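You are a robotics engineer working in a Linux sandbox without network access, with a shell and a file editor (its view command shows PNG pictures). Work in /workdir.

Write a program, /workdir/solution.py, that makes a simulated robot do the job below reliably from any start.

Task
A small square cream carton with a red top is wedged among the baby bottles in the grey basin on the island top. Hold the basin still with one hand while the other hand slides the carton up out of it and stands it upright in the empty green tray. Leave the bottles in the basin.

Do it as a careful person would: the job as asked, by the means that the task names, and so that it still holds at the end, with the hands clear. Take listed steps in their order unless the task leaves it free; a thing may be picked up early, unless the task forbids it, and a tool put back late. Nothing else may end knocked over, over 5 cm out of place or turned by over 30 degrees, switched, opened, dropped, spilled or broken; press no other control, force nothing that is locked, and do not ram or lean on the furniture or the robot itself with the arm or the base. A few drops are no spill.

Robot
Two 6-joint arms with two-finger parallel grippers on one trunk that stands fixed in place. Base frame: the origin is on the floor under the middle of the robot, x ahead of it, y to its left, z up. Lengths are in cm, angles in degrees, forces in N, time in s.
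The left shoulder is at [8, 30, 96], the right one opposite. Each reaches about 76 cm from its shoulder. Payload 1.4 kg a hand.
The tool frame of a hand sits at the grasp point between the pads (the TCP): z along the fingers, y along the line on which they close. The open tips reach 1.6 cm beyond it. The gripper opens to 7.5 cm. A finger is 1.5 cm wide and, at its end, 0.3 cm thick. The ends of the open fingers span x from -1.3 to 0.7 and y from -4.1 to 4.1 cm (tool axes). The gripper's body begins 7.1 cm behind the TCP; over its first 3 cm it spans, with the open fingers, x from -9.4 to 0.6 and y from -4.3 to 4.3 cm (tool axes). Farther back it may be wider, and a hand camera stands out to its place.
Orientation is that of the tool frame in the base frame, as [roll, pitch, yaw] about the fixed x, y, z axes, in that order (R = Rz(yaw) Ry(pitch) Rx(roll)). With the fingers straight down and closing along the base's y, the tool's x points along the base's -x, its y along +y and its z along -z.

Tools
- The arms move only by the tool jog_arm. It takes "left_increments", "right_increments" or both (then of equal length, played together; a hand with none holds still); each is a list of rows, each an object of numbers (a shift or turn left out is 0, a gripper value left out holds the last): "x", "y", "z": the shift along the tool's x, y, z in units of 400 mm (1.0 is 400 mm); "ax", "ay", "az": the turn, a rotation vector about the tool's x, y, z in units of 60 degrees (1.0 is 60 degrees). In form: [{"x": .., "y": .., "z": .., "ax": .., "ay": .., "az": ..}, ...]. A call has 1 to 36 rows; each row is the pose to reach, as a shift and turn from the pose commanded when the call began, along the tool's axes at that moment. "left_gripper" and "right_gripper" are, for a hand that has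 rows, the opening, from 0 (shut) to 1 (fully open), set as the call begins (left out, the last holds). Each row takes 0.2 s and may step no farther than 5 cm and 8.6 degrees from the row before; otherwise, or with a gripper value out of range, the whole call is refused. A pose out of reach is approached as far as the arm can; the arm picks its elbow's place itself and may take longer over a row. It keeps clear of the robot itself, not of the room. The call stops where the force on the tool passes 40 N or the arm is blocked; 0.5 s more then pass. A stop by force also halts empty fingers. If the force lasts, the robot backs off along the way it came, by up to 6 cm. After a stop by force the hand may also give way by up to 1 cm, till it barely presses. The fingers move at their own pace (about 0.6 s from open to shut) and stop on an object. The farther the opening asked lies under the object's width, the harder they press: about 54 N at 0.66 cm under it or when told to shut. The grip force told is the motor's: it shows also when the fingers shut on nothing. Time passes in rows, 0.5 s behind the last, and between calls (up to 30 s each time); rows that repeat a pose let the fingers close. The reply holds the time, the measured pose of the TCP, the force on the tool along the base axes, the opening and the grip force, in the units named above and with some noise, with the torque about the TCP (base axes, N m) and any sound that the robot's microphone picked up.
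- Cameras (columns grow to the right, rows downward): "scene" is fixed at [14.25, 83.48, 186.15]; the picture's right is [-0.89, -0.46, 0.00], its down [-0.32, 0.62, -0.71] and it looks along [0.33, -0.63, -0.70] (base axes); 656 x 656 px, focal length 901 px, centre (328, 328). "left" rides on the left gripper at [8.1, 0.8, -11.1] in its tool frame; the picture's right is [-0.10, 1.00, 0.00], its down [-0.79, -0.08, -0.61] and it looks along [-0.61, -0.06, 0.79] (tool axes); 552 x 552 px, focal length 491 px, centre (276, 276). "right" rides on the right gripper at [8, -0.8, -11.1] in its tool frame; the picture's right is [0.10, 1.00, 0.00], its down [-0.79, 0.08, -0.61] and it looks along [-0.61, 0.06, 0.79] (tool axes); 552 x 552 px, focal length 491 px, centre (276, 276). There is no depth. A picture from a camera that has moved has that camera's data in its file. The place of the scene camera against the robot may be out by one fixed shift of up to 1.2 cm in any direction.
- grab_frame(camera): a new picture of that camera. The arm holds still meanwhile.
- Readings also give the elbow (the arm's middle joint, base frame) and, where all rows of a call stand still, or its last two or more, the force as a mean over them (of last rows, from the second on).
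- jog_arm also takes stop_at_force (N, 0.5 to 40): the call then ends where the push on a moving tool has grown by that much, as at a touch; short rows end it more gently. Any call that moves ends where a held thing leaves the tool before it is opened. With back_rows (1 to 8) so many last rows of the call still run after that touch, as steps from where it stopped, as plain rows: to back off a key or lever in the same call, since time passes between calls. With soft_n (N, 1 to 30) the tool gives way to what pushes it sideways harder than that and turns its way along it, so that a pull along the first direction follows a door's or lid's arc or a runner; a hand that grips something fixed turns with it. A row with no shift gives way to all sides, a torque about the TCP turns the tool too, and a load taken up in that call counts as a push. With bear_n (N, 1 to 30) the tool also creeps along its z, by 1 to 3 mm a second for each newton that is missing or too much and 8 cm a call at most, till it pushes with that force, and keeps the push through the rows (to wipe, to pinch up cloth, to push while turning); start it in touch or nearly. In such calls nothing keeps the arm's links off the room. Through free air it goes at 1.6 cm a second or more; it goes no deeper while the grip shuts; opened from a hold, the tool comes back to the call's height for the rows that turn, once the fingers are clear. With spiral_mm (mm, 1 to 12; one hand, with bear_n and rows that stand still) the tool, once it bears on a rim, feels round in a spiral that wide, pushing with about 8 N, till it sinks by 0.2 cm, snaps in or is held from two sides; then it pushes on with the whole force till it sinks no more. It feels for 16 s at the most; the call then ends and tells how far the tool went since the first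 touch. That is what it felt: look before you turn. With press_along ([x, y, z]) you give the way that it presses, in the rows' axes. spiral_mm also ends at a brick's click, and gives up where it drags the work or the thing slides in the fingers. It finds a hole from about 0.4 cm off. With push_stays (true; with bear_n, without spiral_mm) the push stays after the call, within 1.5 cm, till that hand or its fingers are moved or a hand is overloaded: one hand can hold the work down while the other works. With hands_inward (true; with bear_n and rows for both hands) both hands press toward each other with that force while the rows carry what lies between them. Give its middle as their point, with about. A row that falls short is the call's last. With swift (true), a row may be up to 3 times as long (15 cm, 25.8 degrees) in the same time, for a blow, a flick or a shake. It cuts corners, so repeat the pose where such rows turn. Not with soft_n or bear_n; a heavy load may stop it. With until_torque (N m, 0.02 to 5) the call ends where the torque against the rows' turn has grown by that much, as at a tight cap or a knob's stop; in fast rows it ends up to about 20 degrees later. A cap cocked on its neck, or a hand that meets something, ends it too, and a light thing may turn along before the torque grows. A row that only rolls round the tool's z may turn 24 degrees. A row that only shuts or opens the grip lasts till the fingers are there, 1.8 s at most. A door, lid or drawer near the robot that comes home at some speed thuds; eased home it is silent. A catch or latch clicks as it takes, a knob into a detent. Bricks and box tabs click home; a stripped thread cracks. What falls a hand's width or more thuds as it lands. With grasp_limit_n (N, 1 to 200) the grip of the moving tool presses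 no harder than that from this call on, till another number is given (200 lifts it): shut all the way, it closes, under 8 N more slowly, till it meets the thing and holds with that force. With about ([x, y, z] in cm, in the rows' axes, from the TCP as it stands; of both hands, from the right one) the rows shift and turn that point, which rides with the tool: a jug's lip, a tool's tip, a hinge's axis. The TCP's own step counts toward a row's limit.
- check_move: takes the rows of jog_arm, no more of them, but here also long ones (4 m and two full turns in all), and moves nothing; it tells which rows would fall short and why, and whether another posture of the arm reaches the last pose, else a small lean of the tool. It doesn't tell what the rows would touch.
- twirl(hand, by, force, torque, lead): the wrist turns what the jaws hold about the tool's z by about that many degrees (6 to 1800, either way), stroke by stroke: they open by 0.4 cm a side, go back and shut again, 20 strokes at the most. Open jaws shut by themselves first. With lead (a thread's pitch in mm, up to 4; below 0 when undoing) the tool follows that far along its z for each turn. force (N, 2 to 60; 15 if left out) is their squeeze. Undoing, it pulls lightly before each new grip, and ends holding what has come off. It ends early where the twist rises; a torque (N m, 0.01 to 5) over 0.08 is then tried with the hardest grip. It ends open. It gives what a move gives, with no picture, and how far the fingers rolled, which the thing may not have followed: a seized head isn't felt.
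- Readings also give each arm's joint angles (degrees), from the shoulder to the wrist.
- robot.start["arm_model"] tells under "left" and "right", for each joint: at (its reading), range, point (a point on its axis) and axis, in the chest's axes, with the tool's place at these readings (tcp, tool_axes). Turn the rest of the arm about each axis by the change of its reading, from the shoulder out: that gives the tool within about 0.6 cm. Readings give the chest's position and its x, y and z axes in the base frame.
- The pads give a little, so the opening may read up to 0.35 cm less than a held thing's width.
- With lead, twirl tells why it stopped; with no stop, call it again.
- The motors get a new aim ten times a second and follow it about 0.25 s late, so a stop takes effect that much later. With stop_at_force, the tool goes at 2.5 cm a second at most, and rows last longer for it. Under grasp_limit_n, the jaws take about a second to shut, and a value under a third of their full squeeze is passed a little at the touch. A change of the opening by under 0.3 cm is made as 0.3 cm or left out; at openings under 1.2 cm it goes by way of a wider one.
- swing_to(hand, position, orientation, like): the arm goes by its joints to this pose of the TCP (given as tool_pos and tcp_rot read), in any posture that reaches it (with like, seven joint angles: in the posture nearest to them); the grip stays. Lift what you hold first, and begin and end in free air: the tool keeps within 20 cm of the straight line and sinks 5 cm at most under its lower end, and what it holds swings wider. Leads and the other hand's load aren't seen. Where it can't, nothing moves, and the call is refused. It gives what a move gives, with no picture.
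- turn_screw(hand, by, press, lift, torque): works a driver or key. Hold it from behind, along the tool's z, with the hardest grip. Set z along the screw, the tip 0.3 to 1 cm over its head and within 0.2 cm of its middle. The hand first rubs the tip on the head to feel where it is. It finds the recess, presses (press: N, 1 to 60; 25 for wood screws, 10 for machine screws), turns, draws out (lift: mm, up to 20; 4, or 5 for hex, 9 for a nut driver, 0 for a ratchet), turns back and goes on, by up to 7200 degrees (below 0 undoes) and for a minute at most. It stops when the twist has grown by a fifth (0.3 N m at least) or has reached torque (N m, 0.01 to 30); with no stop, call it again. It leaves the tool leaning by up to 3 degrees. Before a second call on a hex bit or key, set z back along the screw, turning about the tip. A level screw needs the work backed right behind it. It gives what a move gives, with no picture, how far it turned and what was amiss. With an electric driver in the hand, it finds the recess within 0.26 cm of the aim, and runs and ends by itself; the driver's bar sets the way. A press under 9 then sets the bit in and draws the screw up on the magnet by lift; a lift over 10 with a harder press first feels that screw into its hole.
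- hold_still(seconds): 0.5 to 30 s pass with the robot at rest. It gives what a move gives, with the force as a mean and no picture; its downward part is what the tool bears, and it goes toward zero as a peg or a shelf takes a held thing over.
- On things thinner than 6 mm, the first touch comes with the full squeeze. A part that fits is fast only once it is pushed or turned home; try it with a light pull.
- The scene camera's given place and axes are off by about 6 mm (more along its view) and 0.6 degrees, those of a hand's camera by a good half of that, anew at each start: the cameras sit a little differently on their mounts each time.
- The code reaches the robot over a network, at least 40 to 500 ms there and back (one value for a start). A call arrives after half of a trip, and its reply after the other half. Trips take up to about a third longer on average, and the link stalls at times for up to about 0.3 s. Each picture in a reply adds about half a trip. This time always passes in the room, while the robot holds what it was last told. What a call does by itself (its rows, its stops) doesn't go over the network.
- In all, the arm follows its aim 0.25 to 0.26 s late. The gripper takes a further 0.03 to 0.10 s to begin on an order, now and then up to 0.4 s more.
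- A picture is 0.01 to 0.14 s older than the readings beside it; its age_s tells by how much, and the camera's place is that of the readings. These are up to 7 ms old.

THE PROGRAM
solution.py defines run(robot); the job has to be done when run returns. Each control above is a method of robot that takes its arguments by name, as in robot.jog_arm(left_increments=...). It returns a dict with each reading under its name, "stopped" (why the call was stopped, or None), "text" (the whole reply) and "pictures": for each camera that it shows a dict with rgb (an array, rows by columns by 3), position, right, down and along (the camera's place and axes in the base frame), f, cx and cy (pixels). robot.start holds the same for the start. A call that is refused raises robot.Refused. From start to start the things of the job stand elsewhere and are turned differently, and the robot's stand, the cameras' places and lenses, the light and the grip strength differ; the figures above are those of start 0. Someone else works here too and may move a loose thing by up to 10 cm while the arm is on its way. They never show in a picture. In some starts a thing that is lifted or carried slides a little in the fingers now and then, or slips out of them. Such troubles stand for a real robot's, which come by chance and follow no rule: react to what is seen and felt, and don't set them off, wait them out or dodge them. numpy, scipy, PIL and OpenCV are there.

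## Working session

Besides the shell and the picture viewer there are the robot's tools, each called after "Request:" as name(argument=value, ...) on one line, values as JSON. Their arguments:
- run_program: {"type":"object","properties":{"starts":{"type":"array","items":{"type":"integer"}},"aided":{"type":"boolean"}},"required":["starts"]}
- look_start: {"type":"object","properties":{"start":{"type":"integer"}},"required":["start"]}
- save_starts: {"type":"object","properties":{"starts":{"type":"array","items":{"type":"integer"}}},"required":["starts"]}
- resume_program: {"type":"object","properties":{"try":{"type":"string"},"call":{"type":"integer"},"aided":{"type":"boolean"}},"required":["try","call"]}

Start 0 reads:
time: 0.0
left_tool_pos: [39.74, 30.26, 88.55]
left_tcp_rot: [179.7, 0.1, 180.0]
left_wrist_force: [-0.2, -0.1, -0.1]
left_wrist_torque: [-0.01, 0.01, 0.02]
left_width: 7.49
left_grip_force: 0.1
left_joint angles: [-0.3, 26.7, 0.0, 93.2, 60.1, 90.3, -0.3]
left_elbow: [19.89, 30.09, 119.6]
right_tool_pos: [39.89, -30.27, 88.44]
right_tcp_rot: [-179.7, 0.4, -180.0]
right_wrist_force: [-0.5, -0.4, -1.1]
right_wrist_torque: [0.03, -0.03, 0.01]
right_width: 7.49
right_grip_force: 0.0
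right_joint angles: [-0.3, 26.8, 0.0, 93.2, 59.5, 90.3, -0.3]
right_elbow: [19.88, -30.1, 119.57]
chest position: [0.0, -0.02, 96.01]
chest axes: [[1.0, 0.0, 0.0], [0.0, 1.0, 0.0], [0.0, 0.0, 1.0]]
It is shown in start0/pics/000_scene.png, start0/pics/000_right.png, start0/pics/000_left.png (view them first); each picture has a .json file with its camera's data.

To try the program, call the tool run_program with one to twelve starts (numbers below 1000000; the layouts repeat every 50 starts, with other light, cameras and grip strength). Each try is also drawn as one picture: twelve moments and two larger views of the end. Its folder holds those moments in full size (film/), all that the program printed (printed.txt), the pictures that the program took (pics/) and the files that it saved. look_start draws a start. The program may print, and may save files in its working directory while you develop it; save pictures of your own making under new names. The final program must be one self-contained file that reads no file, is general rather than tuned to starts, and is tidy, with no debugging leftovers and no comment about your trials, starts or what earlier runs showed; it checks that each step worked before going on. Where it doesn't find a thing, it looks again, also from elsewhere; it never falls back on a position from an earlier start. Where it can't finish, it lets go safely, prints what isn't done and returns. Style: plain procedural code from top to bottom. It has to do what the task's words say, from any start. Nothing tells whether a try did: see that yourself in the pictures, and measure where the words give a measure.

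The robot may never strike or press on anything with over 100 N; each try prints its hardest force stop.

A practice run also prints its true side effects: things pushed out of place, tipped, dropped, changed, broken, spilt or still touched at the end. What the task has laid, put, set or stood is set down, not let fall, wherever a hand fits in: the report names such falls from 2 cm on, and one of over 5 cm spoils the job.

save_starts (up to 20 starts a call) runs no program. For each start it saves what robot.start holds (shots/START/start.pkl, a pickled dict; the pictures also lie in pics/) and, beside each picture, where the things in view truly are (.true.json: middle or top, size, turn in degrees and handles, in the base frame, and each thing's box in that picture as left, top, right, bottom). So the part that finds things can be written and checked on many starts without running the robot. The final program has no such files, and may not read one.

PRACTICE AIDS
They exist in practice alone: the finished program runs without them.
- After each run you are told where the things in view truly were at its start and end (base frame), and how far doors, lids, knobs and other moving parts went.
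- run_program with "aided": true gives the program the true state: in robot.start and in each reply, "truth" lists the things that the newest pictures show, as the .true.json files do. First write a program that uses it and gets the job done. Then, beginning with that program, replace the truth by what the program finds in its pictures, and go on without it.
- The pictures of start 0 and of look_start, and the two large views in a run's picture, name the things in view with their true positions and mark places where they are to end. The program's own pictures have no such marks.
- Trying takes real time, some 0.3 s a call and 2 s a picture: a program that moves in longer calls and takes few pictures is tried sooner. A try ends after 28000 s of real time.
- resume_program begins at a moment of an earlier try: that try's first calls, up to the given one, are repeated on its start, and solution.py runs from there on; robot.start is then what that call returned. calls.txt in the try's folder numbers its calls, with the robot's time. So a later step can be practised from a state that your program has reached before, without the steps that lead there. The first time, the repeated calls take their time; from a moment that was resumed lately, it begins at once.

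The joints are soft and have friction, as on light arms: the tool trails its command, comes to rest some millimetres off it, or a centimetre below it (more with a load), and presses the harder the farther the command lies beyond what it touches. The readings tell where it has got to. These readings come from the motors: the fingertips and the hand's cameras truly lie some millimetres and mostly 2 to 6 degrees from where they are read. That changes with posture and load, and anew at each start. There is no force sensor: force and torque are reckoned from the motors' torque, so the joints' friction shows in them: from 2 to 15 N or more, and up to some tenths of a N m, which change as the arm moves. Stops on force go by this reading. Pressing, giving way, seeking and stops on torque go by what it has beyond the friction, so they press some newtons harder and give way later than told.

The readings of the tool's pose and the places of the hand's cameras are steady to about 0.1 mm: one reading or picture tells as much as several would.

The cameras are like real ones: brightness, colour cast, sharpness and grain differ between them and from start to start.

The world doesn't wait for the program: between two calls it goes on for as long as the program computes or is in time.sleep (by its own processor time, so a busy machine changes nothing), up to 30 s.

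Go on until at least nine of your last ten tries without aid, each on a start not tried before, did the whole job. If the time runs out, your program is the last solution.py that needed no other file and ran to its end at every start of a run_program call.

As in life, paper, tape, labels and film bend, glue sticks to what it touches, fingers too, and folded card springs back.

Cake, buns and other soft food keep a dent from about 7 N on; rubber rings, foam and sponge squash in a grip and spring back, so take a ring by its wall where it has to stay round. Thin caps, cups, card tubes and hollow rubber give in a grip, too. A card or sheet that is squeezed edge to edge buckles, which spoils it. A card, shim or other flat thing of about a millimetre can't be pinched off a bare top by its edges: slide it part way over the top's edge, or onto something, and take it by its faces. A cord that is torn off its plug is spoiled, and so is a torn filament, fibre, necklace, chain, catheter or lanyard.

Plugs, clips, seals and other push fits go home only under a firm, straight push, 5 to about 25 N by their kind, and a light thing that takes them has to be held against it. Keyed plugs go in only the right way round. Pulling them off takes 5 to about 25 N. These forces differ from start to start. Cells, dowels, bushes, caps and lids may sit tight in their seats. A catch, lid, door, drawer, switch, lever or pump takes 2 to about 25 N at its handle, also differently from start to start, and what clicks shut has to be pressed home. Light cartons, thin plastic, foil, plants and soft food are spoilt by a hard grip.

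```bash
cd /workdir; ls -laR . | head -50; cat start0/pics/*.json; nproc; free -g; python3 -c "import cv2, scipy, numpy; print(cv2.__version__, scipy.__version__, numpy.__version__)"; pip list 2>/dev/null
```

```text
.:
total 16
drwxr-xr-x  4 agent agent 4096 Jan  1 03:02 .
drwxr-xr-x 22 root  root  4096 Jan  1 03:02 ..
drwxr-xr-x  2 agent agent 4096 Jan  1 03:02 pics
drwxr-xr-x  3 agent agent 4096 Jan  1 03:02 start0

./pics:
total 8
drwxr-xr-x 2 agent agent 4096 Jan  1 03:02 .
drwxr-xr-x 4 agent agent 4096 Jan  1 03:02 ..

./start0:
total 12
drwxr-xr-x 3 agent agent 4096 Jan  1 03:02 .
drwxr-xr-x 4 agent agent 4096 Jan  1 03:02 ..
drwxr-xr-x 2 agent agent 4096 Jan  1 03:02 pics

./start0/pics:
total 1396
drwxr-xr-x 2 agent agent   4096 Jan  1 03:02 .
drwxr-xr-x 3 agent agent   4096 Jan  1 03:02 ..
-rw-r--r-- 1 agent agent    194 Jan  1  1970 000_left.json
-rw-r--r-- 1 agent agent 415320 Jan  1  1970 000_left.png
-rw-r--r-- 1 agent agent    196 Jan  1  1970 000_right.json
-rw-r--r-- 1 agent agent 299521 Jan  1  1970 000_right.png
-rw-r--r-- 1 agent agent    197 Jan  1  1970 000_scene.json
-rw-r--r-- 1 agent agent 687531 Jan  1  1970 000_scene.png
{"position": [31.7, 31.09, 99.59], "right": [0.098, 0.9951, 0.0047], "down": [0.7864, -0.0804, 0.6124], "along": [0.6098, -0.0563, -0.7905], "f": 491.3, "cx": 276.0, "cy": 276.0, "age_s": 0.022}{"position": [31.82, -30.98, 99.49], "right": [-0.0966, 0.9953, -0.0071], "down": [0.7825, 0.0803, 0.6175], "along": [0.6151, 0.054, -0.7865], "f": 491.3, "cx": 276.0, "cy": 276.0, "age_s": 0.019}{"position": [14.25, 83.48, 186.15], "right": [-0.8892, -0.4576, 0.0], "down": [-0.3213, 0.6243, -0.7121], "along": [0.3259, -0.6331, -0.7021], "f": 901.2, "cx": 328.0, "cy": 328.0, "age_s": 0.117}2
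               total        used        free      shared  buff/cache   available
Mem:               3           0           3           0           0           3
Swap:              0           0           0
4.12.0 1.16.1 2.3.5
```

View /workdir/start0/pics/000_scene.png

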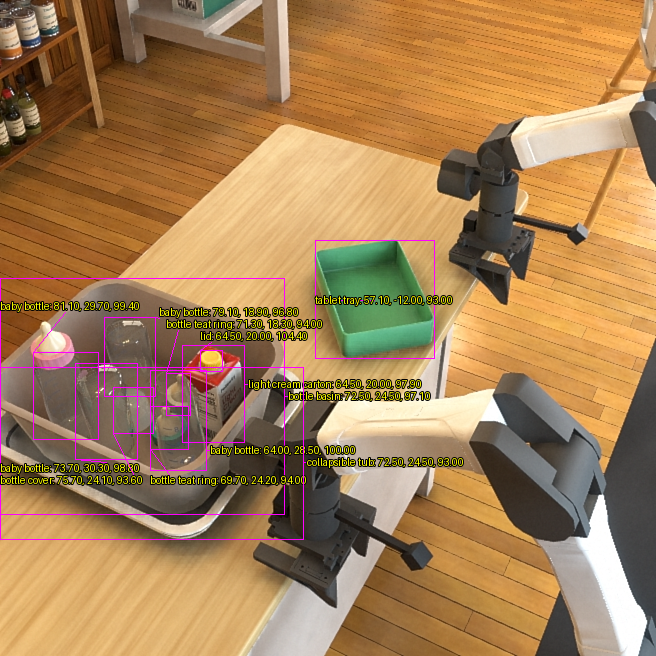

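View /workdir/start0/pics/000_right.png

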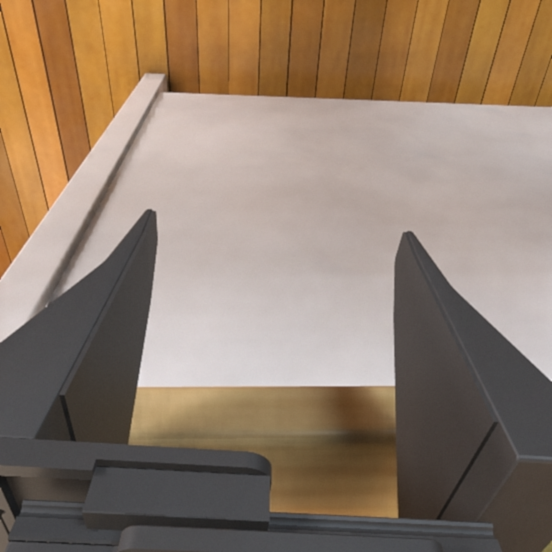

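View /workdir/start0/pics/000_left.png

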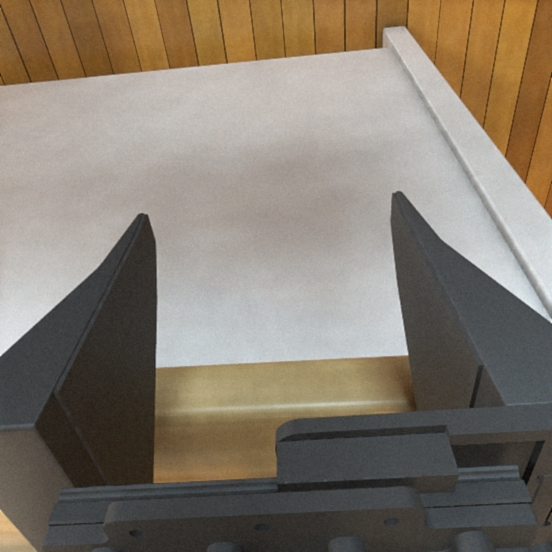

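Request:
save_starts(starts=[0,1,2,3,4,5,6,7,8,9,10,11,12,13,14,15,16,17,18,19])

```text
shots/0: start.pkl, pics/000_scene.true.json, pics/000_right.true.json, pics/000_left.true.json
shots/1: start.pkl, pics/000_scene.true.json, pics/000_right.true.json, pics/000_left.true.json
shots/2: start.pkl, pics/000_scene.true.json, pics/000_right.true.json, pics/000_left.true.json
shots/3: start.pkl, pics/000_scene.true.json, pics/000_right.true.json, pics/000_left.true.json
shots/4: start.pkl, pics/000_scene.true.json, pics/000_right.true.json, pics/000_left.true.json
shots/5: start.pkl, pics/000_scene.true.json, pics/000_right.true.json, pics/000_left.true.json
shots/6: start.pkl, pics/000_scene.true.json, pics/000_right.true.json, pics/000_left.true.json
shots/7: start.pkl, pics/000_scene.true.json, pics/000_right.true.json, pics/000_left.true.json
shots/8: start.pkl, pics/000_scene.true.json, pics/000_right.true.json, pics/000_left.true.json
shots/9: start.pkl, pics/000_scene.true.json, pics/000_right.true.json, pics/000_left.true.json
shots/10: start.pkl, pics/000_scene.true.json, pics/000_right.true.json, pics/000_left.true.json
shots/11: start.pkl, pics/000_scene.true.json, pics/000_right.true.json, pics/000_left.true.json
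shots/12: start.pkl, pics/000_scene.true.json, pics/000_right.true.json, pics/000_left.true.json
shots/13: start.pkl, pics/000_scene.true.json, pics/000_right.true.json, pics/000_left.true.json
shots/14: start.pkl, pics/000_scene.true.json, pics/000_right.true.json, pics/000_left.true.json
shots/15: start.pkl, pics/000_scene.true.json, pics/000_right.true.json, pics/000_left.true.json
shots/16: start.pkl, pics/000_scene.true.json, pics/000_right.true.json, pics/000_left.true.json
shots/17: start.pkl, pics/000_scene.true.json, pics/000_right.true.json, pics/000_left.true.json
shots/18: start.pkl, pics/000_scene.true.json, pics/000_right.true.json, pics/000_left.true.json
shots/19: start.pkl, pics/000_scene.true.json, pics/000_right.true.json, pics/000_left.true.json
```

```bash
cd /workdir; ls -R shots | head -40
```

```text
shots:
0
1
10
11
12
13
14
15
16
17
18
19
2
3
4
5
6
7
8
9

shots/0:
pics
start.pkl

shots/0/pics:
000_left.json
000_left.png
000_left.true.json
000_right.json
000_right.png
000_right.true.json
000_scene.json
000_scene.png
000_scene.true.json

shots/1:
pics
start.pkl
```

```bash
cd /workdir; python3 -m json.tool shots/0/pics/000_scene.true.json | tr -d ' \n' | sed 's/},{/},\n{/g'; echo; python3 -c "
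import pickle
s=pickle.load(open('shots/0/start.pkl','rb'))
for k,v in s.items():
    if k=='pictures':
        for c,p in v.items(): print(c,{a:(b.shape if a=='rgb' else b) for a,b in p.items()})
    else: print(k,':',v)
"
```

```text
{"time_s":0.0,"things":[{"name":"bottlebasin","centre":[72.5,24.5,97.1],"size":[30.0,25.0,12.5],"yaw":180.0,"tilt":0,"foot_top_z":[90.9,103.4],"box":[0,278,284,514]},
{"name":"lightcreamcarton","centre":[64.5,20.0,97.9],"size":[5.7,5.7,13.3],"yaw":90.0,"tilt":0,"foot_top_z":[91.3,104.6],"box":[182,345,244,442]},
{"name":"tablettray","top":[57.1,-12.0,90.9],"size":[19.4,13.4],"yaw":-49.0},
{"name":"tablettray","centre":[57.1,-12.0,93.0],"size":[20.0,14.0,5.0],"yaw":-49.0,"tilt":0,"foot_top_z":[90.5,95.5],"box":[315,240,434,358]},
{"name":"babybottle","centre":[64.0,28.5,100.0],"size":[5.8,5.6,17.4],"yaw":-150.0,"tilt":0,"foot_top_z":[91.3,108.7],"box":[150,370,206,470]},
{"name":"bottleteatring","centre":[69.7,24.2,94.0],"size":[4.9,4.9,5.5],"yaw":90.0,"tilt":0,"foot_top_z":[91.3,96.8],"box":[150,406,188,449]},
{"name":"lid","centre":[64.5,20.0,104.4],"size":[2.7,2.7,1.1],"yaw":90.0,"tilt":0,"foot_top_z":[103.8,104.9],"box":[200,350,222,371]},
{"name":"collapsibletub","centre":[72.5,24.5,93.0],"size":[33.0,28.0,5.0],"yaw":180.0,"tilt":0,"foot_top_z":[90.5,95.5],"box":[0,367,303,539]},
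{"name":"bottleteatring","centre":[71.3,18.3,94.0],"size":[4.9,4.9,5.5],"yaw":90.0,"tilt":0,"foot_top_z":[91.3,96.8],"box":[166,373,190,415]},
{"name":"babybottle","centre":[73.7,30.3,98.8],"size":[5.8,5.6,15.0],"yaw":150.0,"tilt":180,"foot_top_z":[91.3,106.3],"box":[75,363,137,459]},
{"name":"bottlecover","centre":[75.7,24.1,93.6],"size":[5.2,5.2,4.5],"yaw":90.0,"tilt":180,"foot_top_z":[91.3,95.8],"box":[113,387,153,433]},
{"name":"babybottle","centre":[79.1,18.9,96.8],"size":[5.8,5.6,11.0],"yaw":-90.0,"tilt":180,"foot_top_z":[91.3,102.3],"box":[104,317,155,396]},
{"name":"babybottle","centre":[81.1,29.7,99.4],"size":[5.8,5.6,16.2],"yaw":90.0,"tilt":0,"foot_top_z":[91.3,107.5],"box":[33,352,98,439]}]}
stopped : None
text : time: 0.0
left_tool_pos: [39.74, 30.26, 88.55]
left_tcp_rot: [179.7, 0.1, 180.0]
left_wrist_force: [-0.2, -0.1, -0.1]
left_wrist_torque: [-0.01, 0.01, 0.02]
left_width: 7.49
left_grip_force: 0.1
left_joint angles: [-0.3, 26.7, 0.0, 93.2, 60.1, 90.3, -0.3]
left_elbow: [19.89, 30.09, 119.6]
right_tool_pos: [39.89, -30.27, 88.44]
right_tcp_rot: [-179.7, 0.4, -180.0]
right_wrist_force: [-0.5, -0.4, -1.1]
right_wrist_torque: [0.03, -0.03, 0.01]
right_width: 7.49
right_grip_force: 0.0
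right_joint angles: [-0.3, 26.8, 0.0, 93.2, 59.5, 90.3, -0.3]
right_elbow: [19.88, -30.1, 119.57]
chest position: [0.0, -0.02, 96.01]
chest axes: [[1.0, 0.0, 0.0], [0.0, 1.0, 0.0], [0.0, 0.0, 1.0]]
time : 0.0
left_tool_pos : [39.74, 30.26, 88.55]
left_tcp_rot : [179.7, 0.1, 180.0]
left_wrist_force : [-0.2, -0.1, -0.1]
left_wrist_torque : [-0.01, 0.01, 0.02]
left_width : 7.49
left_grip_force : 0.1
left_joint angles : [-0.3, 26.7, 0.0, 93.2, 60.1, 90.3, -0.3]
left_elbow : [19.89, 30.09, 119.6]
right_tool_pos : [39.89, -30.27, 88.44]
right_tcp_rot : [-179.7, 0.4, -180.0]
right_wrist_force : [-0.5, -0.4, -1.1]
right_wrist_torque : [0.03, -0.03, 0.01]
right_width : 7.49
right_grip_force : 0.0
right_joint angles : [-0.3, 26.8, 0.0, 93.2, 59.5, 90.3, -0.3]
right_elbow : [19.88, -30.1, 119.57]
chest position : [0.0, -0.02, 96.01]
chest axes : [[1.0, 0.0, 0.0], [0.0, 1.0, 0.0], [0.0, 0.0, 1.0]]
scene {'position': array([ 14.25,  83.48, 186.15]), 'right': array([-0.8892, -0.4576,  0.    ]), 'down': array([-0.3213,  0.6243, -0.7121]), 'along': array([ 0.3259, -0.6331, -0.7021]), 'f': 901.2, 'cx': 328.0, 'cy': 328.0, 'age_s': 0.117, 'rgb': (656, 656, 3)}
right {'position': array([ 31.82, -30.98,  99.49]), 'right': array([-0.0966,  0.9953, -0.0071]), 'down': array([0.7825, 0.0803, 0.6175]), 'along': array([ 0.6151,  0.054 , -0.7865]), 'f': 491.3, 'cx': 276.0, 'cy': 276.0, 'age_s': 0.019, 'rgb': (552, 552, 3)}
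left {'position': array([31.7 , 31.09, 99.59]), 'right': array([0.098 , 0.9951, 0.0047]), 'down': array([ 0.7864, -0.0804,  0.6124]), 'along': array([ 0.6098, -0.0563, -0.7905]), 'f': 491.3, 'cx': 276.0, 'cy': 276.0, 'age_s': 0.022, 'rgb': (552, 552, 3)}
arm_model : {'left': {'at': [-0.28, 26.69, 0.0, 93.17, 60.08, 90.31, -0.27], 'range': [[-148.0, 173.0], [-88.0, 118.0], [0.0, 0.0], [2.0, 175.0], [-88.0, 88.0], [2.0, 178.0], [-118.0, 118.0]], 'point': [[6.0, 30.0, -4.09], [8.0, 30.01, 0.0], [8.0, 30.01, 0.0], [19.86, 30.06, 23.59], [44.09, 30.18, 16.6], [48.05, 30.2, 9.2], [44.1, 30.2, 5.67]], 'axis': [[0.0, 0.0, -1.0], [-0.0048, 1.0, 0.0], [0.0, 0.0, 0.0], [-0.0048, 1.0, 0.0], [-0.0048, 1.0, 0.0], [1.0, 0.0048, 0.0012], [-0.0011, -0.0054, 1.0]], 'slides': [False, False, False, False, False, False, False], 'tcp': [39.72, 30.27, -7.44], 'tool_axes': [[-1.0, -0.0001, -0.0011], [-0.0001, 1.0, 0.0054], [0.0011, 0.0054, -1.0]]}, 'right': {'at': [-0.26, 26.77, 0.0, 93.24, 59.54, 90.33, -0.25], 'range': [[-148.0, 173.0], [-88.0, 118.0], [0.0, 0.0], [2.0, 175.0], [-88.0, 88.0], [2.0, 178.0], [-118.0, 118.0]], 'point': [[6.0, -30.0, -4.09], [8.0, -30.01, 0.0], [8.0, -30.01, 0.0], [19.89, -30.06, 23.57], [44.11, -30.17, 16.51], [48.11, -30.19, 9.14], [44.19, -30.19, 5.58]], 'axis': [[0.0, 0.0, 1.0], [0.0045, 1.0, 0.0], [0.0, 0.0, 0.0], [0.0045, 1.0, 0.0], [0.0045, 1.0, 0.0], [-1.0, 0.0045, -0.0078], [0.0078, -0.0058, -1.0]], 'slides': [False, False, False, False, False, False, False], 'tcp': [39.89, -30.27, -7.55], 'tool_axes': [[-1.0, 0.0, -0.0078], [0.0001, 1.0, -0.0058], [0.0078, -0.0058, -1.0]]}}
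```

```bash
cd /workdir; mkdir -p view; python3 -c "
from PIL import Image
for k in range(2):
    im=Image.new('RGB',(656*3,656*2))
    for i in range(6):
        im.paste(Image.open(f'shots/{k*6+i}/pics/000_scene.png'),(656*(i%3),656*(i//3)))
    im.save(f'view/m{k}.png')
"
```

```text
(no output)
```

View /workdir/view/m0.png

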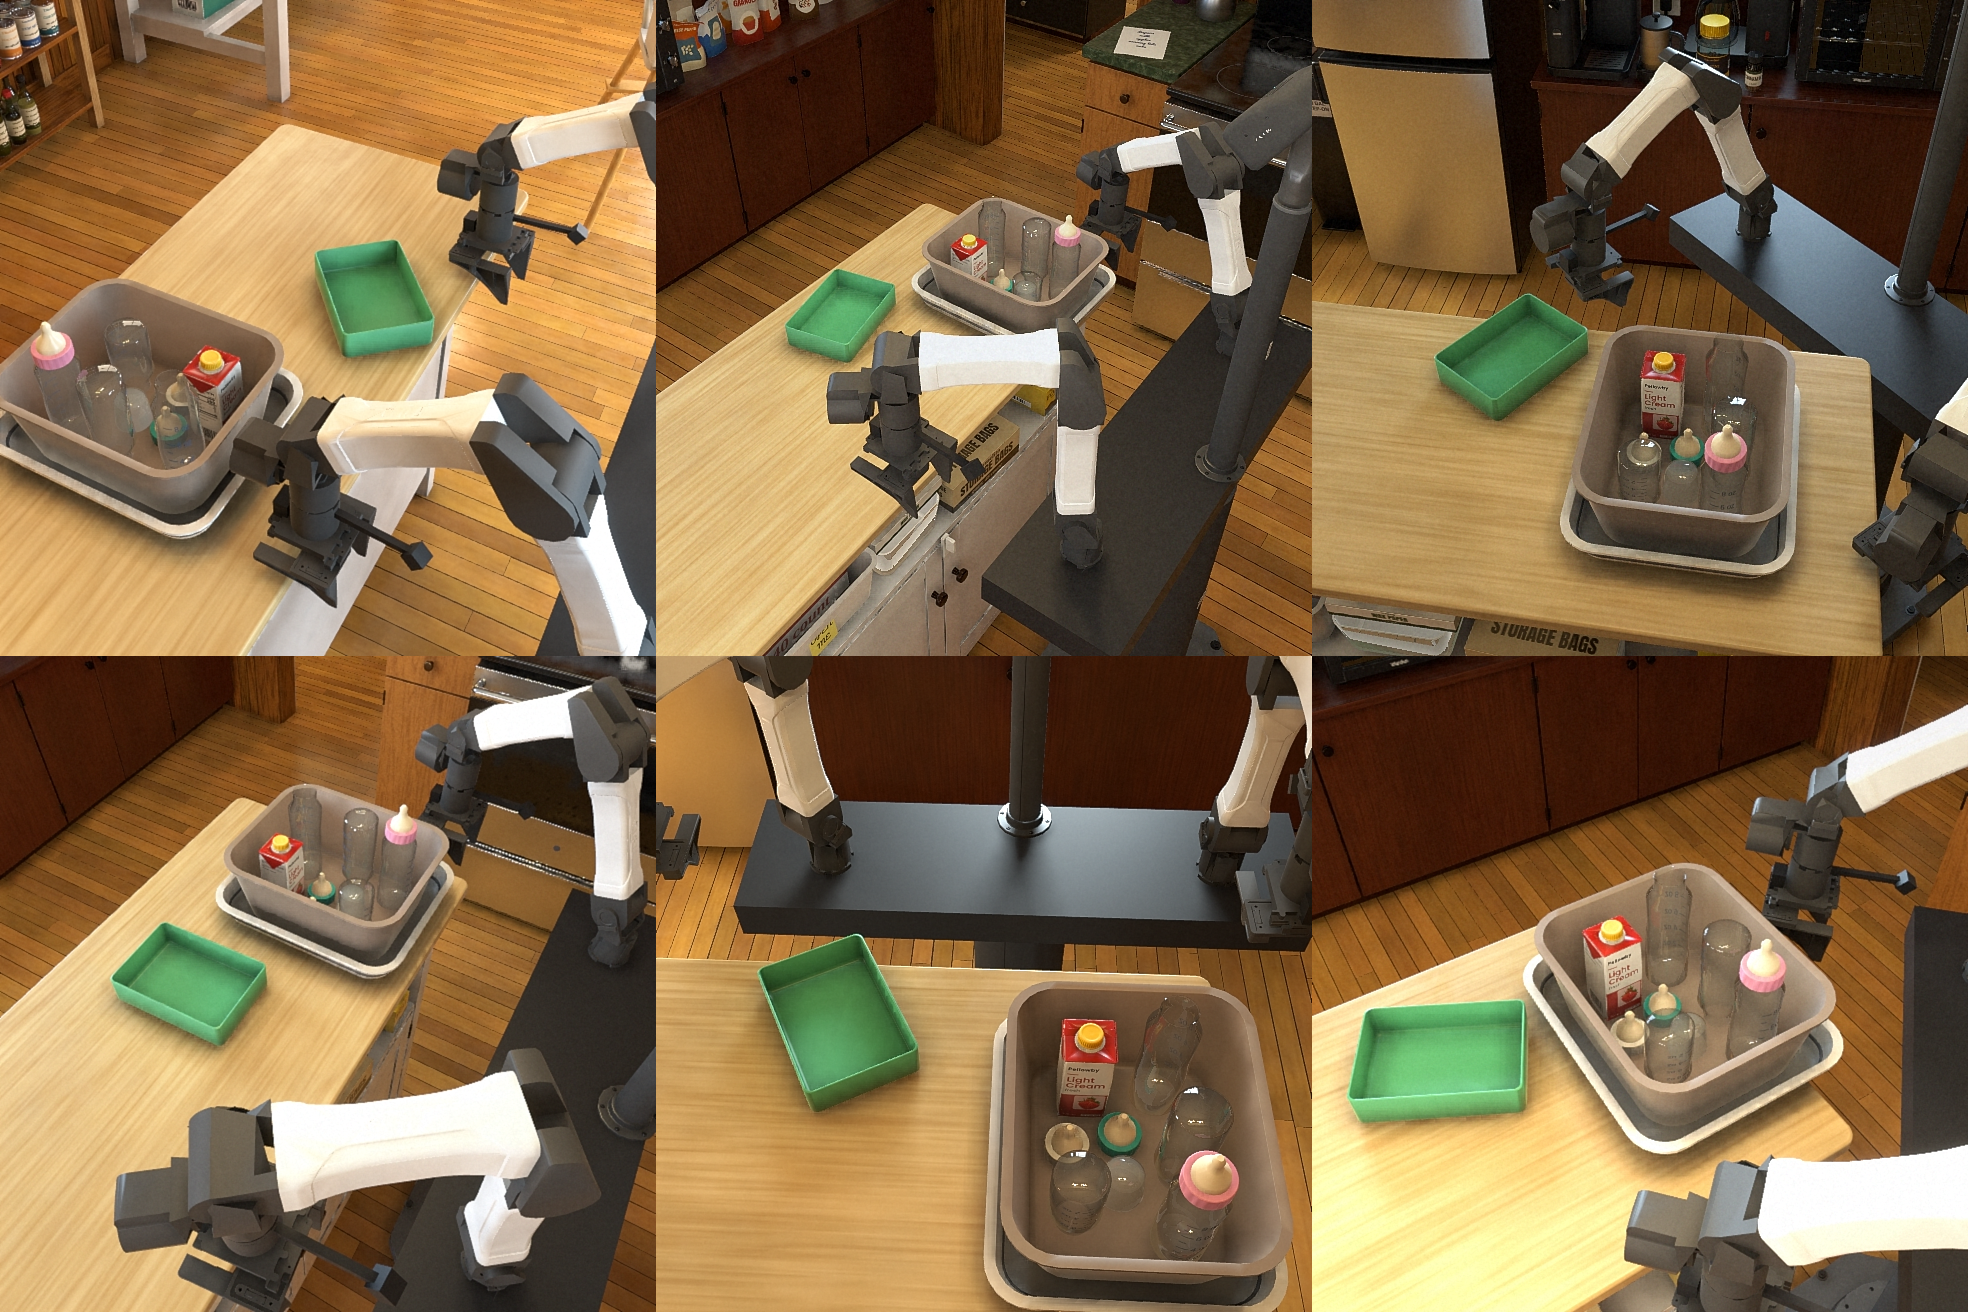

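```bash
cd /workdir; cat > tab.py <<'E'
import json,pickle,sys,numpy as np,glob
for k in sorted(int(p.split('/')[1]) for p in glob.glob('shots/*')):
    t=json.load(open(f'shots/{k}/pics/000_scene.true.json'))['things']
    s=pickle.load(open(f'shots/{k}/start.pkl','rb'))
    g=lambda n:[x for x in t if x['name']==n and 'centre' in x]
    b=g('bottle basin')[0];c=g('light cream carton');tr=g('tablet tray')
    c=c[0] if c else None; tr=tr[0] if tr else None
    a=np.radians(b['yaw']);R=np.array([[np.cos(a),np.sin(a)],[-np.sin(a),np.cos(a)]])
    rel=R@(np.array(c['centre'][:2])-b['centre'][:2]) if c else None
    print(k,'basin',b['centre'],b['yaw'],b['size'],'carton',c and (c['centre'],c['yaw'],c['size']),np.round(rel,1),'tray',tr and (tr['centre'],tr['yaw'],tr['size']),'cam',s['pictures']['scene']['position'],round(s['pictures']['scene']['f']),'L',s['left_tool_pos'],'R',s['right_tool_pos'],s['chest position'], len(t))
E
python3 tab.py
```

```text
0 basin [72.5, 24.5, 97.1] 180.0 [30.0, 25.0, 12.5] carton ([64.5, 20.0, 97.9], 90.0, [5.7, 5.7, 13.3]) [8.  4.5] tray ([57.1, -12.0, 93.0], -49.0, [20.0, 14.0, 5.0]) cam [ 14.25  83.48 186.15] 901 L [39.74, 30.26, 88.55] R [39.89, -30.27, 88.44] [0.0, -0.02, 96.01] 13
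1 basin [47.8, -12.0, 97.1] 0.0 [30.0, 25.0, 12.5] carton ([55.8, -7.5, 97.9], -90.0, [5.7, 5.7, 13.3]) [8.  4.5] tray None cam [-30.04 110.06 209.76] 901 L [23.7, 46.32, 103.49] R [37.69, -40.93, 88.44] [-0.01, -0.0, 96.0] 16
2 basin [55.5, 11.7, 97.1] -135.0 [30.0, 25.0, 12.5] carton ([53.0, 2.8, 97.9], 135.0, [5.7, 5.7, 13.3]) [8.1 4.5] tray ([63.9, -21.1, 93.0], 13.0, [20.0, 14.0, 5.0]) cam [106.36  71.19 190.94] 901 L [37.79, 40.98, 88.44] R [39.62, -30.08, 88.37] [0.0, 0.02, 95.98] 15
3 basin [51.8, -12.0, 97.1] 0.0 [30.0, 25.0, 12.5] carton ([59.8, -7.5, 97.9], -90.0, [5.7, 5.7, 13.3]) [8.  4.5] tray None cam [ 14.09  59.18 171.63] 629 L [23.92, 46.1, 103.43] R [37.87, -40.7, 88.49] [0.0, -0.01, 95.99] 16
4 basin [57.5, 11.7, 97.1] 180.0 [30.0, 25.0, 12.5] carton ([49.5, 7.2, 97.9], 90.0, [5.7, 5.7, 13.3]) [8.  4.5] tray ([40.9, -22.5, 93.0], -151.0, [20.0, 14.0, 5.0]) cam [ 96.83  -1.39 176.81] 803 L [30.53, 30.04, 103.35] R [23.66, -46.37, 103.45] [-0.0, -0.01, 96.0] 14
5 basin [47.6, -5.4, 97.1] -45.0 [30.0, 25.0, 12.5] carton ([56.4, -7.9, 97.9], -135.0, [5.7, 5.7, 13.3]) [8.  4.5] tray None cam [ 36.48  58.02 171.9 ] 783 L [30.67, 29.99, 88.49] R [30.34, -29.98, 88.45] [0.01, -0.01, 96.0] 16
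6 basin [62.7, 18.6, 97.1] -135.0 [30.0, 25.0, 12.5] carton ([60.2, 9.8, 97.9], 135.0, [5.7, 5.7, 13.3]) [8.  4.5] tray ([74.0, -19.7, 93.0], 171.0, [20.0, 14.0, 5.0]) cam [ 90.85 -52.21 169.99] 762 L [37.86, 40.75, 88.58] R [39.94, -30.1, 88.47] [-0.01, 0.0, 95.99] 13
7 basin [57.5, 10.1, 97.1] 180.0 [30.0, 25.0, 12.5] carton ([49.5, 5.6, 97.9], 90.0, [5.7, 5.7, 13.3]) [8.  4.5] tray ([40.1, -20.9, 93.0], 175.0, [20.0, 14.0, 5.0]) cam [ 33.31 -89.89 197.89] 901 L [30.6, 29.93, 103.32] R [23.7, -46.24, 103.41] [0.0, 0.01, 95.98] 13
8 basin [57.9, 18.3, 97.1] -135.0 [30.0, 25.0, 12.5] carton ([55.4, 9.5, 97.9], 135.0, [5.7, 5.7, 13.3]) [8.  4.5] tray ([65.1, -17.2, 93.0], -172.0, [20.0, 14.0, 5.0]) cam [ 97.57 -44.78 156.66] 715 L [30.33, 30.06, 88.91] R [39.73, -30.28, 88.33] [-0.0, -0.01, 96.01] 13
9 basin [56.1, 16.5, 97.1] -135.0 [30.0, 25.0, 12.5] carton ([53.7, 7.7, 97.9], 135.0, [5.7, 5.7, 13.3]) [7.9 4.5] tray ([64.1, -18.1, 93.0], 7.0, [20.0, 14.0, 5.0]) cam [ 73.13  54.52 166.29] 791 L [30.76, 30.02, 88.49] R [39.89, -30.07, 88.45] [0.01, 0.01, 96.02] 14
10 basin [42.9, 17.2, 97.1] -135.0 [30.0, 25.0, 12.5] carton ([40.4, 8.3, 97.9], 135.0, [5.7, 5.7, 13.3]) [8.1 4.5] tray ([60.7, -12.0, 93.0], -50.0, [20.0, 14.0, 5.0]) cam [ 81.73 -51.84 154.14] 763 L [23.84, 46.14, 103.42] R [39.75, -29.99, 88.55] [0.0, 0.01, 96.01] 13
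11 basin [47.4, 12.7, 97.1] -135.0 [30.0, 25.0, 12.5] carton ([44.9, 3.9, 97.9], 135.0, [5.7, 5.7, 13.3]) [8.  4.5] tray ([64.3, -15.4, 93.0], 154.0, [20.0, 14.0, 5.0]) cam [ 75.93 -58.74 167.41] 867 L [38.1, 41.01, 88.66] R [39.86, -30.2, 88.44] [-0.0, 0.01, 96.01] 13
12 basin [57.5, -12.2, 97.1] 0.0 [30.0, 25.0, 12.5] carton ([65.5, -7.7, 97.9], -90.0, [5.7, 5.7, 13.3]) [8.  4.5] tray ([69.3, 21.8, 93.0], -131.0, [20.0, 14.0, 5.0]) cam [  8.41 -67.96 162.55] 613 L [30.29, 30.04, 103.27] R [23.66, -46.23, 103.43] [0.0, -0.03, 95.99] 14
13 basin [57.5, 12.5, 97.1] 180.0 [30.0, 25.0, 12.5] carton ([49.5, 8.0, 97.9], 90.0, [5.7, 5.7, 13.3]) [8.  4.5] tray ([42.2, -14.2, 93.0], 167.0, [20.0, 14.0, 5.0]) cam [ -3.94 -69.96 202.26] 901 L [30.55, 29.9, 103.21] R [23.69, -46.25, 103.45] [0.01, 0.0, 96.0] 14
14 basin [72.5, 18.9, 97.1] 180.0 [30.0, 25.0, 12.5] carton ([64.5, 14.4, 97.9], 90.0, [5.7, 5.7, 13.3]) [8.  4.5] tray ([61.4, -16.8, 93.0], -46.0, [20.0, 14.0, 5.0]) cam [ 36.96  65.35 156.78] 831 L [39.79, 30.05, 88.53] R [39.85, -30.06, 88.47] [0.0, 0.01, 96.0] 13
15 basin [52.2, 7.9, 97.1] -135.0 [30.0, 25.0, 12.5] carton ([49.7, -0.9, 97.9], 135.0, [5.7, 5.7, 13.3]) [8.  4.5] tray ([62.9, -30.2, 93.0], -131.0, [20.0, 14.0, 5.0]) cam [ 91.19  54.14 163.94] 827 L [37.48, 40.85, 89.15] R [39.68, -30.24, 88.48] [0.01, -0.0, 96.01] 14
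16 basin [57.5, -11.6, 97.1] 0.0 [30.0, 25.0, 12.5] carton ([65.5, -7.1, 97.9], -90.0, [5.7, 5.7, 13.3]) [8.  4.5] tray ([67.0, 20.1, 93.0], -15.0, [20.0, 14.0, 5.0]) cam [ 10.43  36.53 175.09] 606 L [31.02, 30.01, 103.34] R [23.81, -46.48, 103.49] [-0.0, -0.0, 96.02] 12
17 basin [47.3, 7.7, 97.1] -135.0 [30.0, 25.0, 12.5] carton ([44.8, -1.1, 97.9], 135.0, [5.7, 5.7, 13.3]) [8.  4.5] tray ([58.1, -18.4, 93.0], -142.0, [20.0, 14.0, 5.0]) cam [ 71.09 -60.05 155.05] 885 L [30.54, 30.22, 88.59] R [39.8, -29.96, 88.58] [0.0, 0.0, 96.01] 13
18 basin [52.2, 7.9, 97.1] -135.0 [30.0, 25.0, 12.5] carton ([49.7, -0.9, 97.9], 135.0, [5.7, 5.7, 13.3]) [8.  4.5] tray ([66.1, -26.8, 93.0], -45.0, [20.0, 14.0, 5.0]) cam [ 24.63 -54.89 179.37] 774 L [37.88, 40.89, 88.58] R [39.67, -30.14, 88.43] [0.01, 0.02, 96.0] 14
19 basin [57.5, -5.4, 97.1] 0.0 [30.0, 25.0, 12.5] carton ([65.5, -0.9, 97.9], -90.0, [5.7, 5.7, 13.3]) [8.  4.5] tray ([63.7, 21.7, 93.0], -147.0, [20.0, 14.0, 5.0]) cam [ 24.81  61.73 161.88] 830 L [30.58, 30.09, 103.34] R [23.77, -46.36, 103.48] [-0.02, -0.0, 96.0] 13
```

```bash
cd /workdir; python3 -c "
from PIL import Image
im=Image.new('RGB',(492*4,492*4))
for i in range(14):
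    im.paste(Image.open(f'shots/{6+i}/pics/000_scene.png').resize((492,492),Image.LANCZOS),(492*(i%4),492*(i//4)))
im.save(f'view/m1.png')
"
```

```text
(no output)
```

View /workdir/view/m1.png

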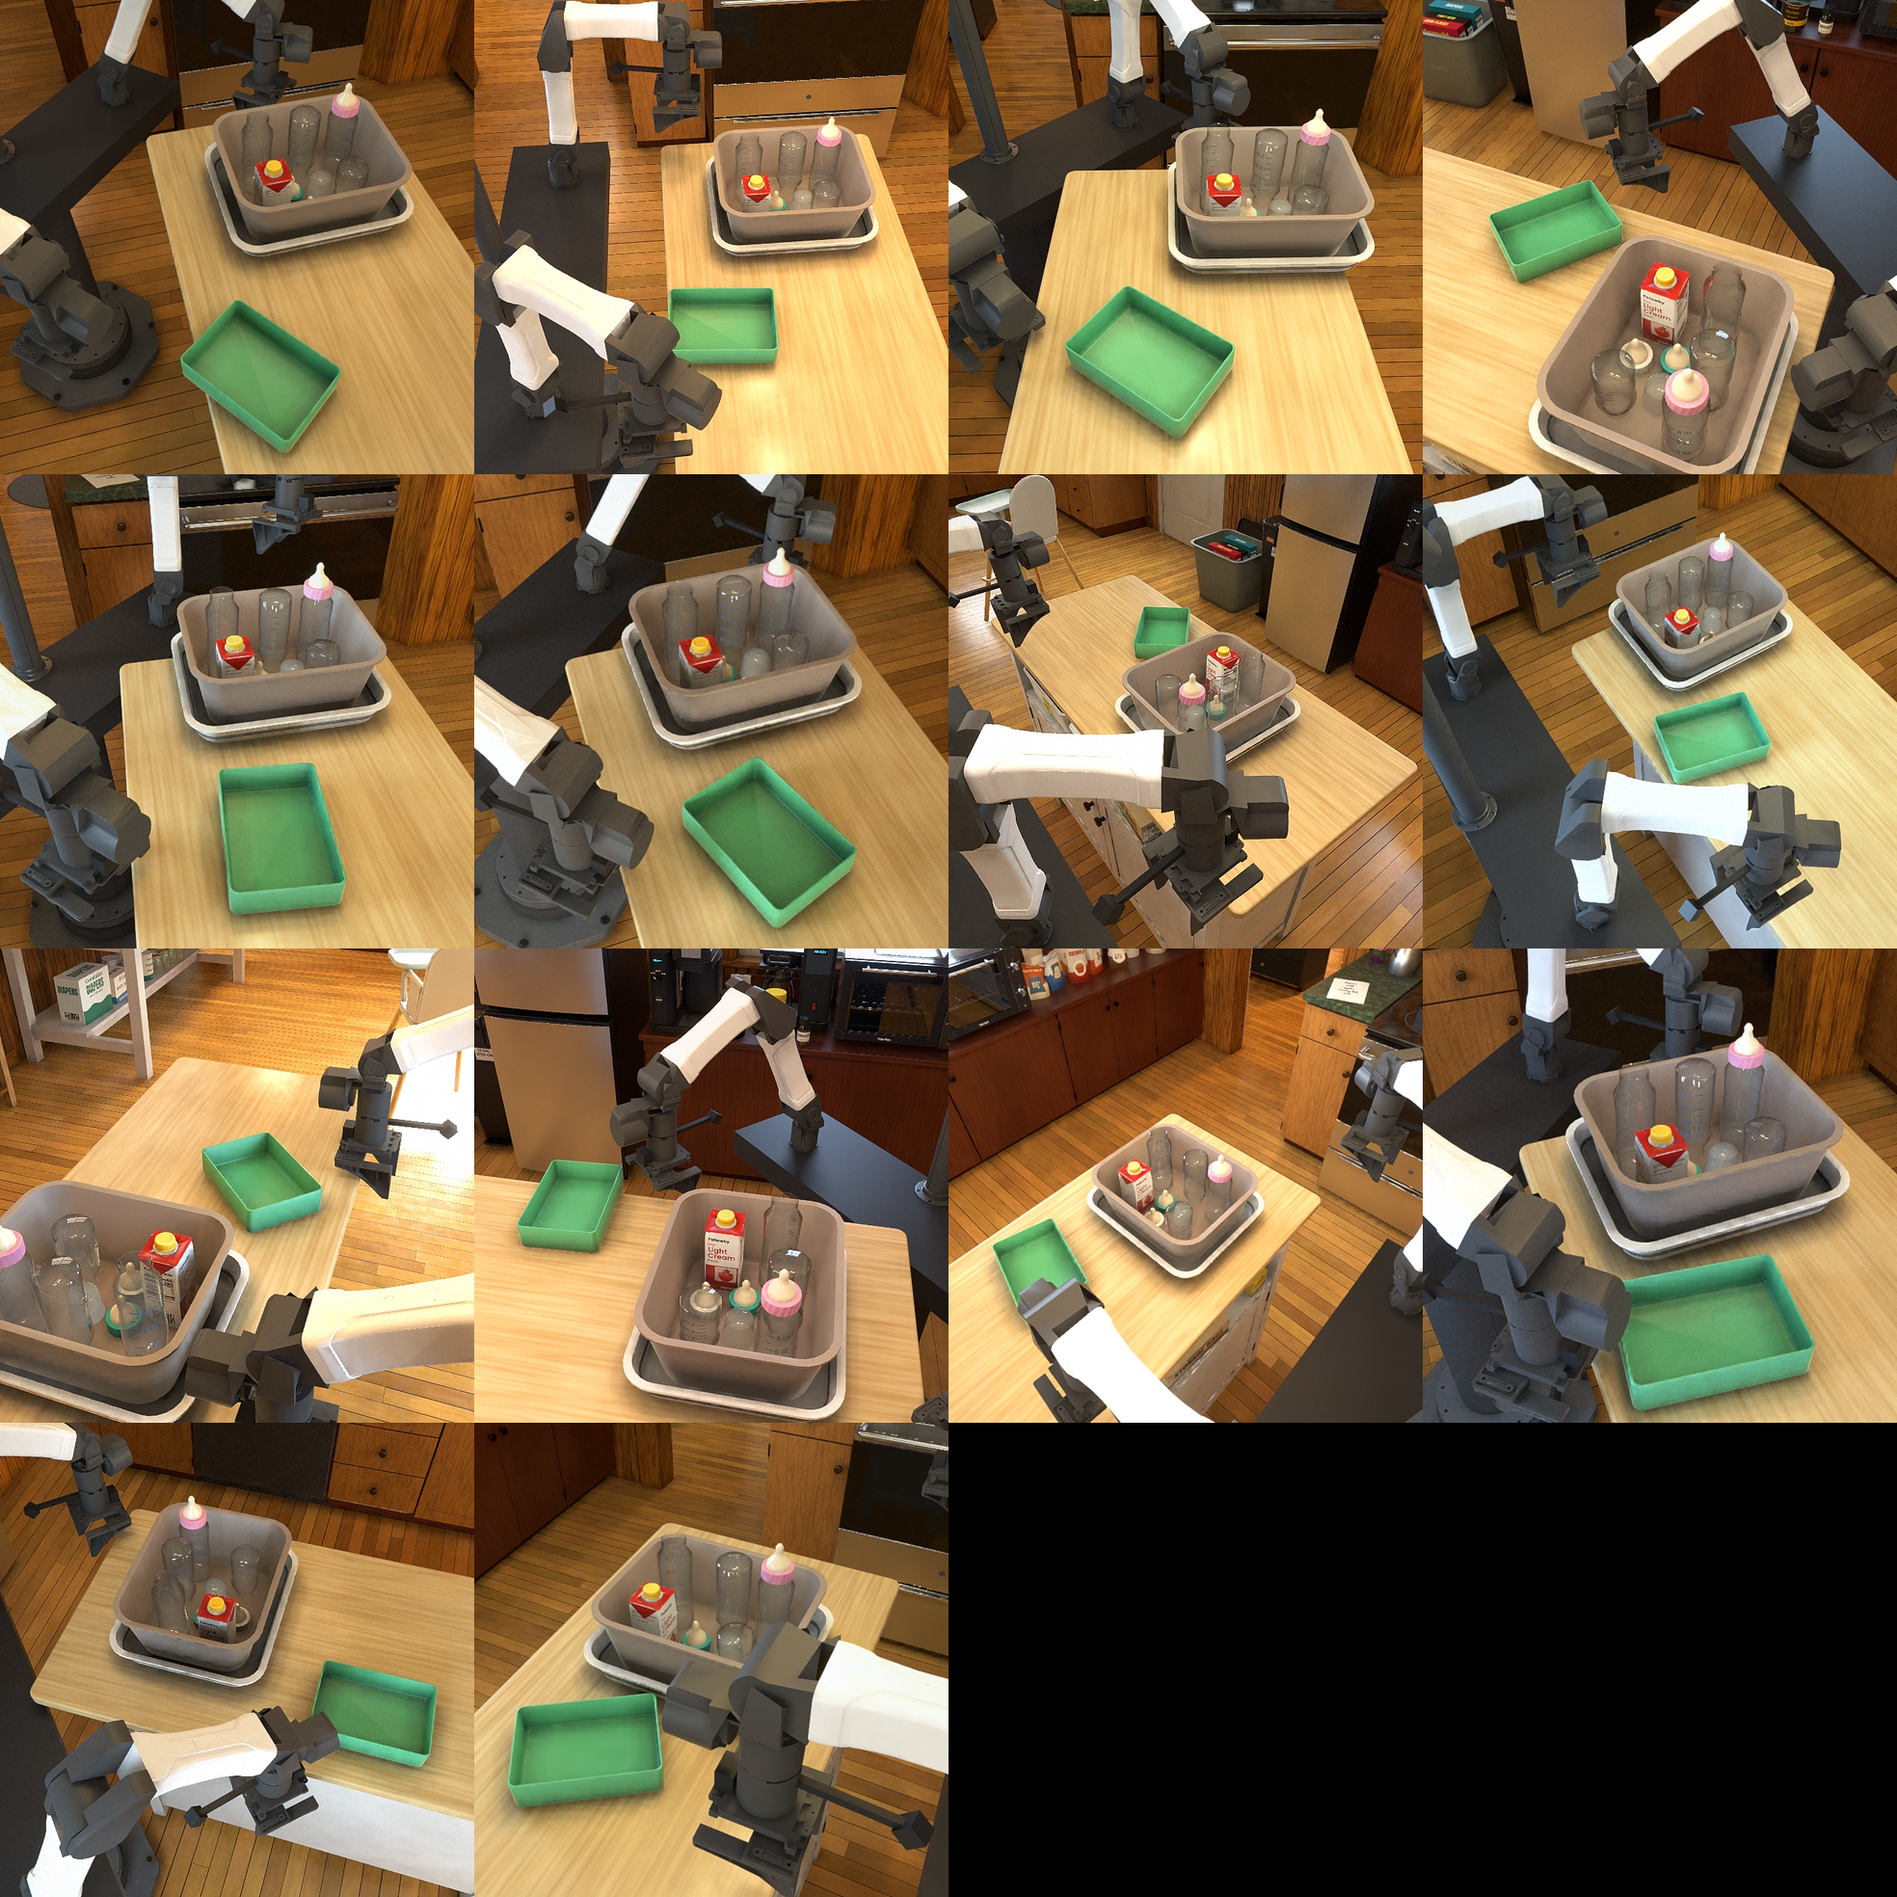

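Request:
save_starts(starts=[20,21,22,23,24,25,26,27,28,29,30,31,32,33,34,35,36,37,38,39])

```text
shots/20: start.pkl, pics/000_scene.true.json, pics/000_right.true.json, pics/000_left.true.json
shots/21: start.pkl, pics/000_scene.true.json, pics/000_right.true.json, pics/000_left.true.json
shots/22: start.pkl, pics/000_scene.true.json, pics/000_right.true.json, pics/000_left.true.json
shots/23: start.pkl, pics/000_scene.true.json, pics/000_right.true.json, pics/000_left.true.json
shots/24: start.pkl, pics/000_scene.true.json, pics/000_right.true.json, pics/000_left.true.json
shots/25: start.pkl, pics/000_scene.true.json, pics/000_right.true.json, pics/000_left.true.json
shots/26: start.pkl, pics/000_scene.true.json, pics/000_right.true.json, pics/000_left.true.json
shots/27: start.pkl, pics/000_scene.true.json, pics/000_right.true.json, pics/000_left.true.json
shots/28: start.pkl, pics/000_scene.true.json, pics/000_right.true.json, pics/000_left.true.json
shots/29: start.pkl, pics/000_scene.true.json, pics/000_right.true.json, pics/000_left.true.json
shots/30: start.pkl, pics/000_scene.true.json, pics/000_right.true.json, pics/000_left.true.json
shots/31: start.pkl, pics/000_scene.true.json, pics/000_right.true.json, pics/000_left.true.json
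shots/32: start.pkl, pics/000_scene.true.json, pics/000_right.true.json, pics/000_left.true.json
shots/33: start.pkl, pics/000_scene.true.json, pics/000_right.true.json, pics/000_left.true.json
shots/34: start.pkl, pics/000_scene.true.json, pics/000_right.true.json, pics/000_left.true.json
shots/35: start.pkl, pics/000_scene.true.json, pics/000_right.true.json, pics/000_left.true.json
shots/36: start.pkl, pics/000_scene.true.json, pics/000_right.true.json, pics/000_left.true.json
shots/37: start.pkl, pics/000_scene.true.json, pics/000_right.true.json, pics/000_left.true.json
shots/38: start.pkl, pics/000_scene.true.json, pics/000_right.true.json, pics/000_left.true.json
shots/39: start.pkl, pics/000_scene.true.json, pics/000_right.true.json, pics/000_left.true.json
```

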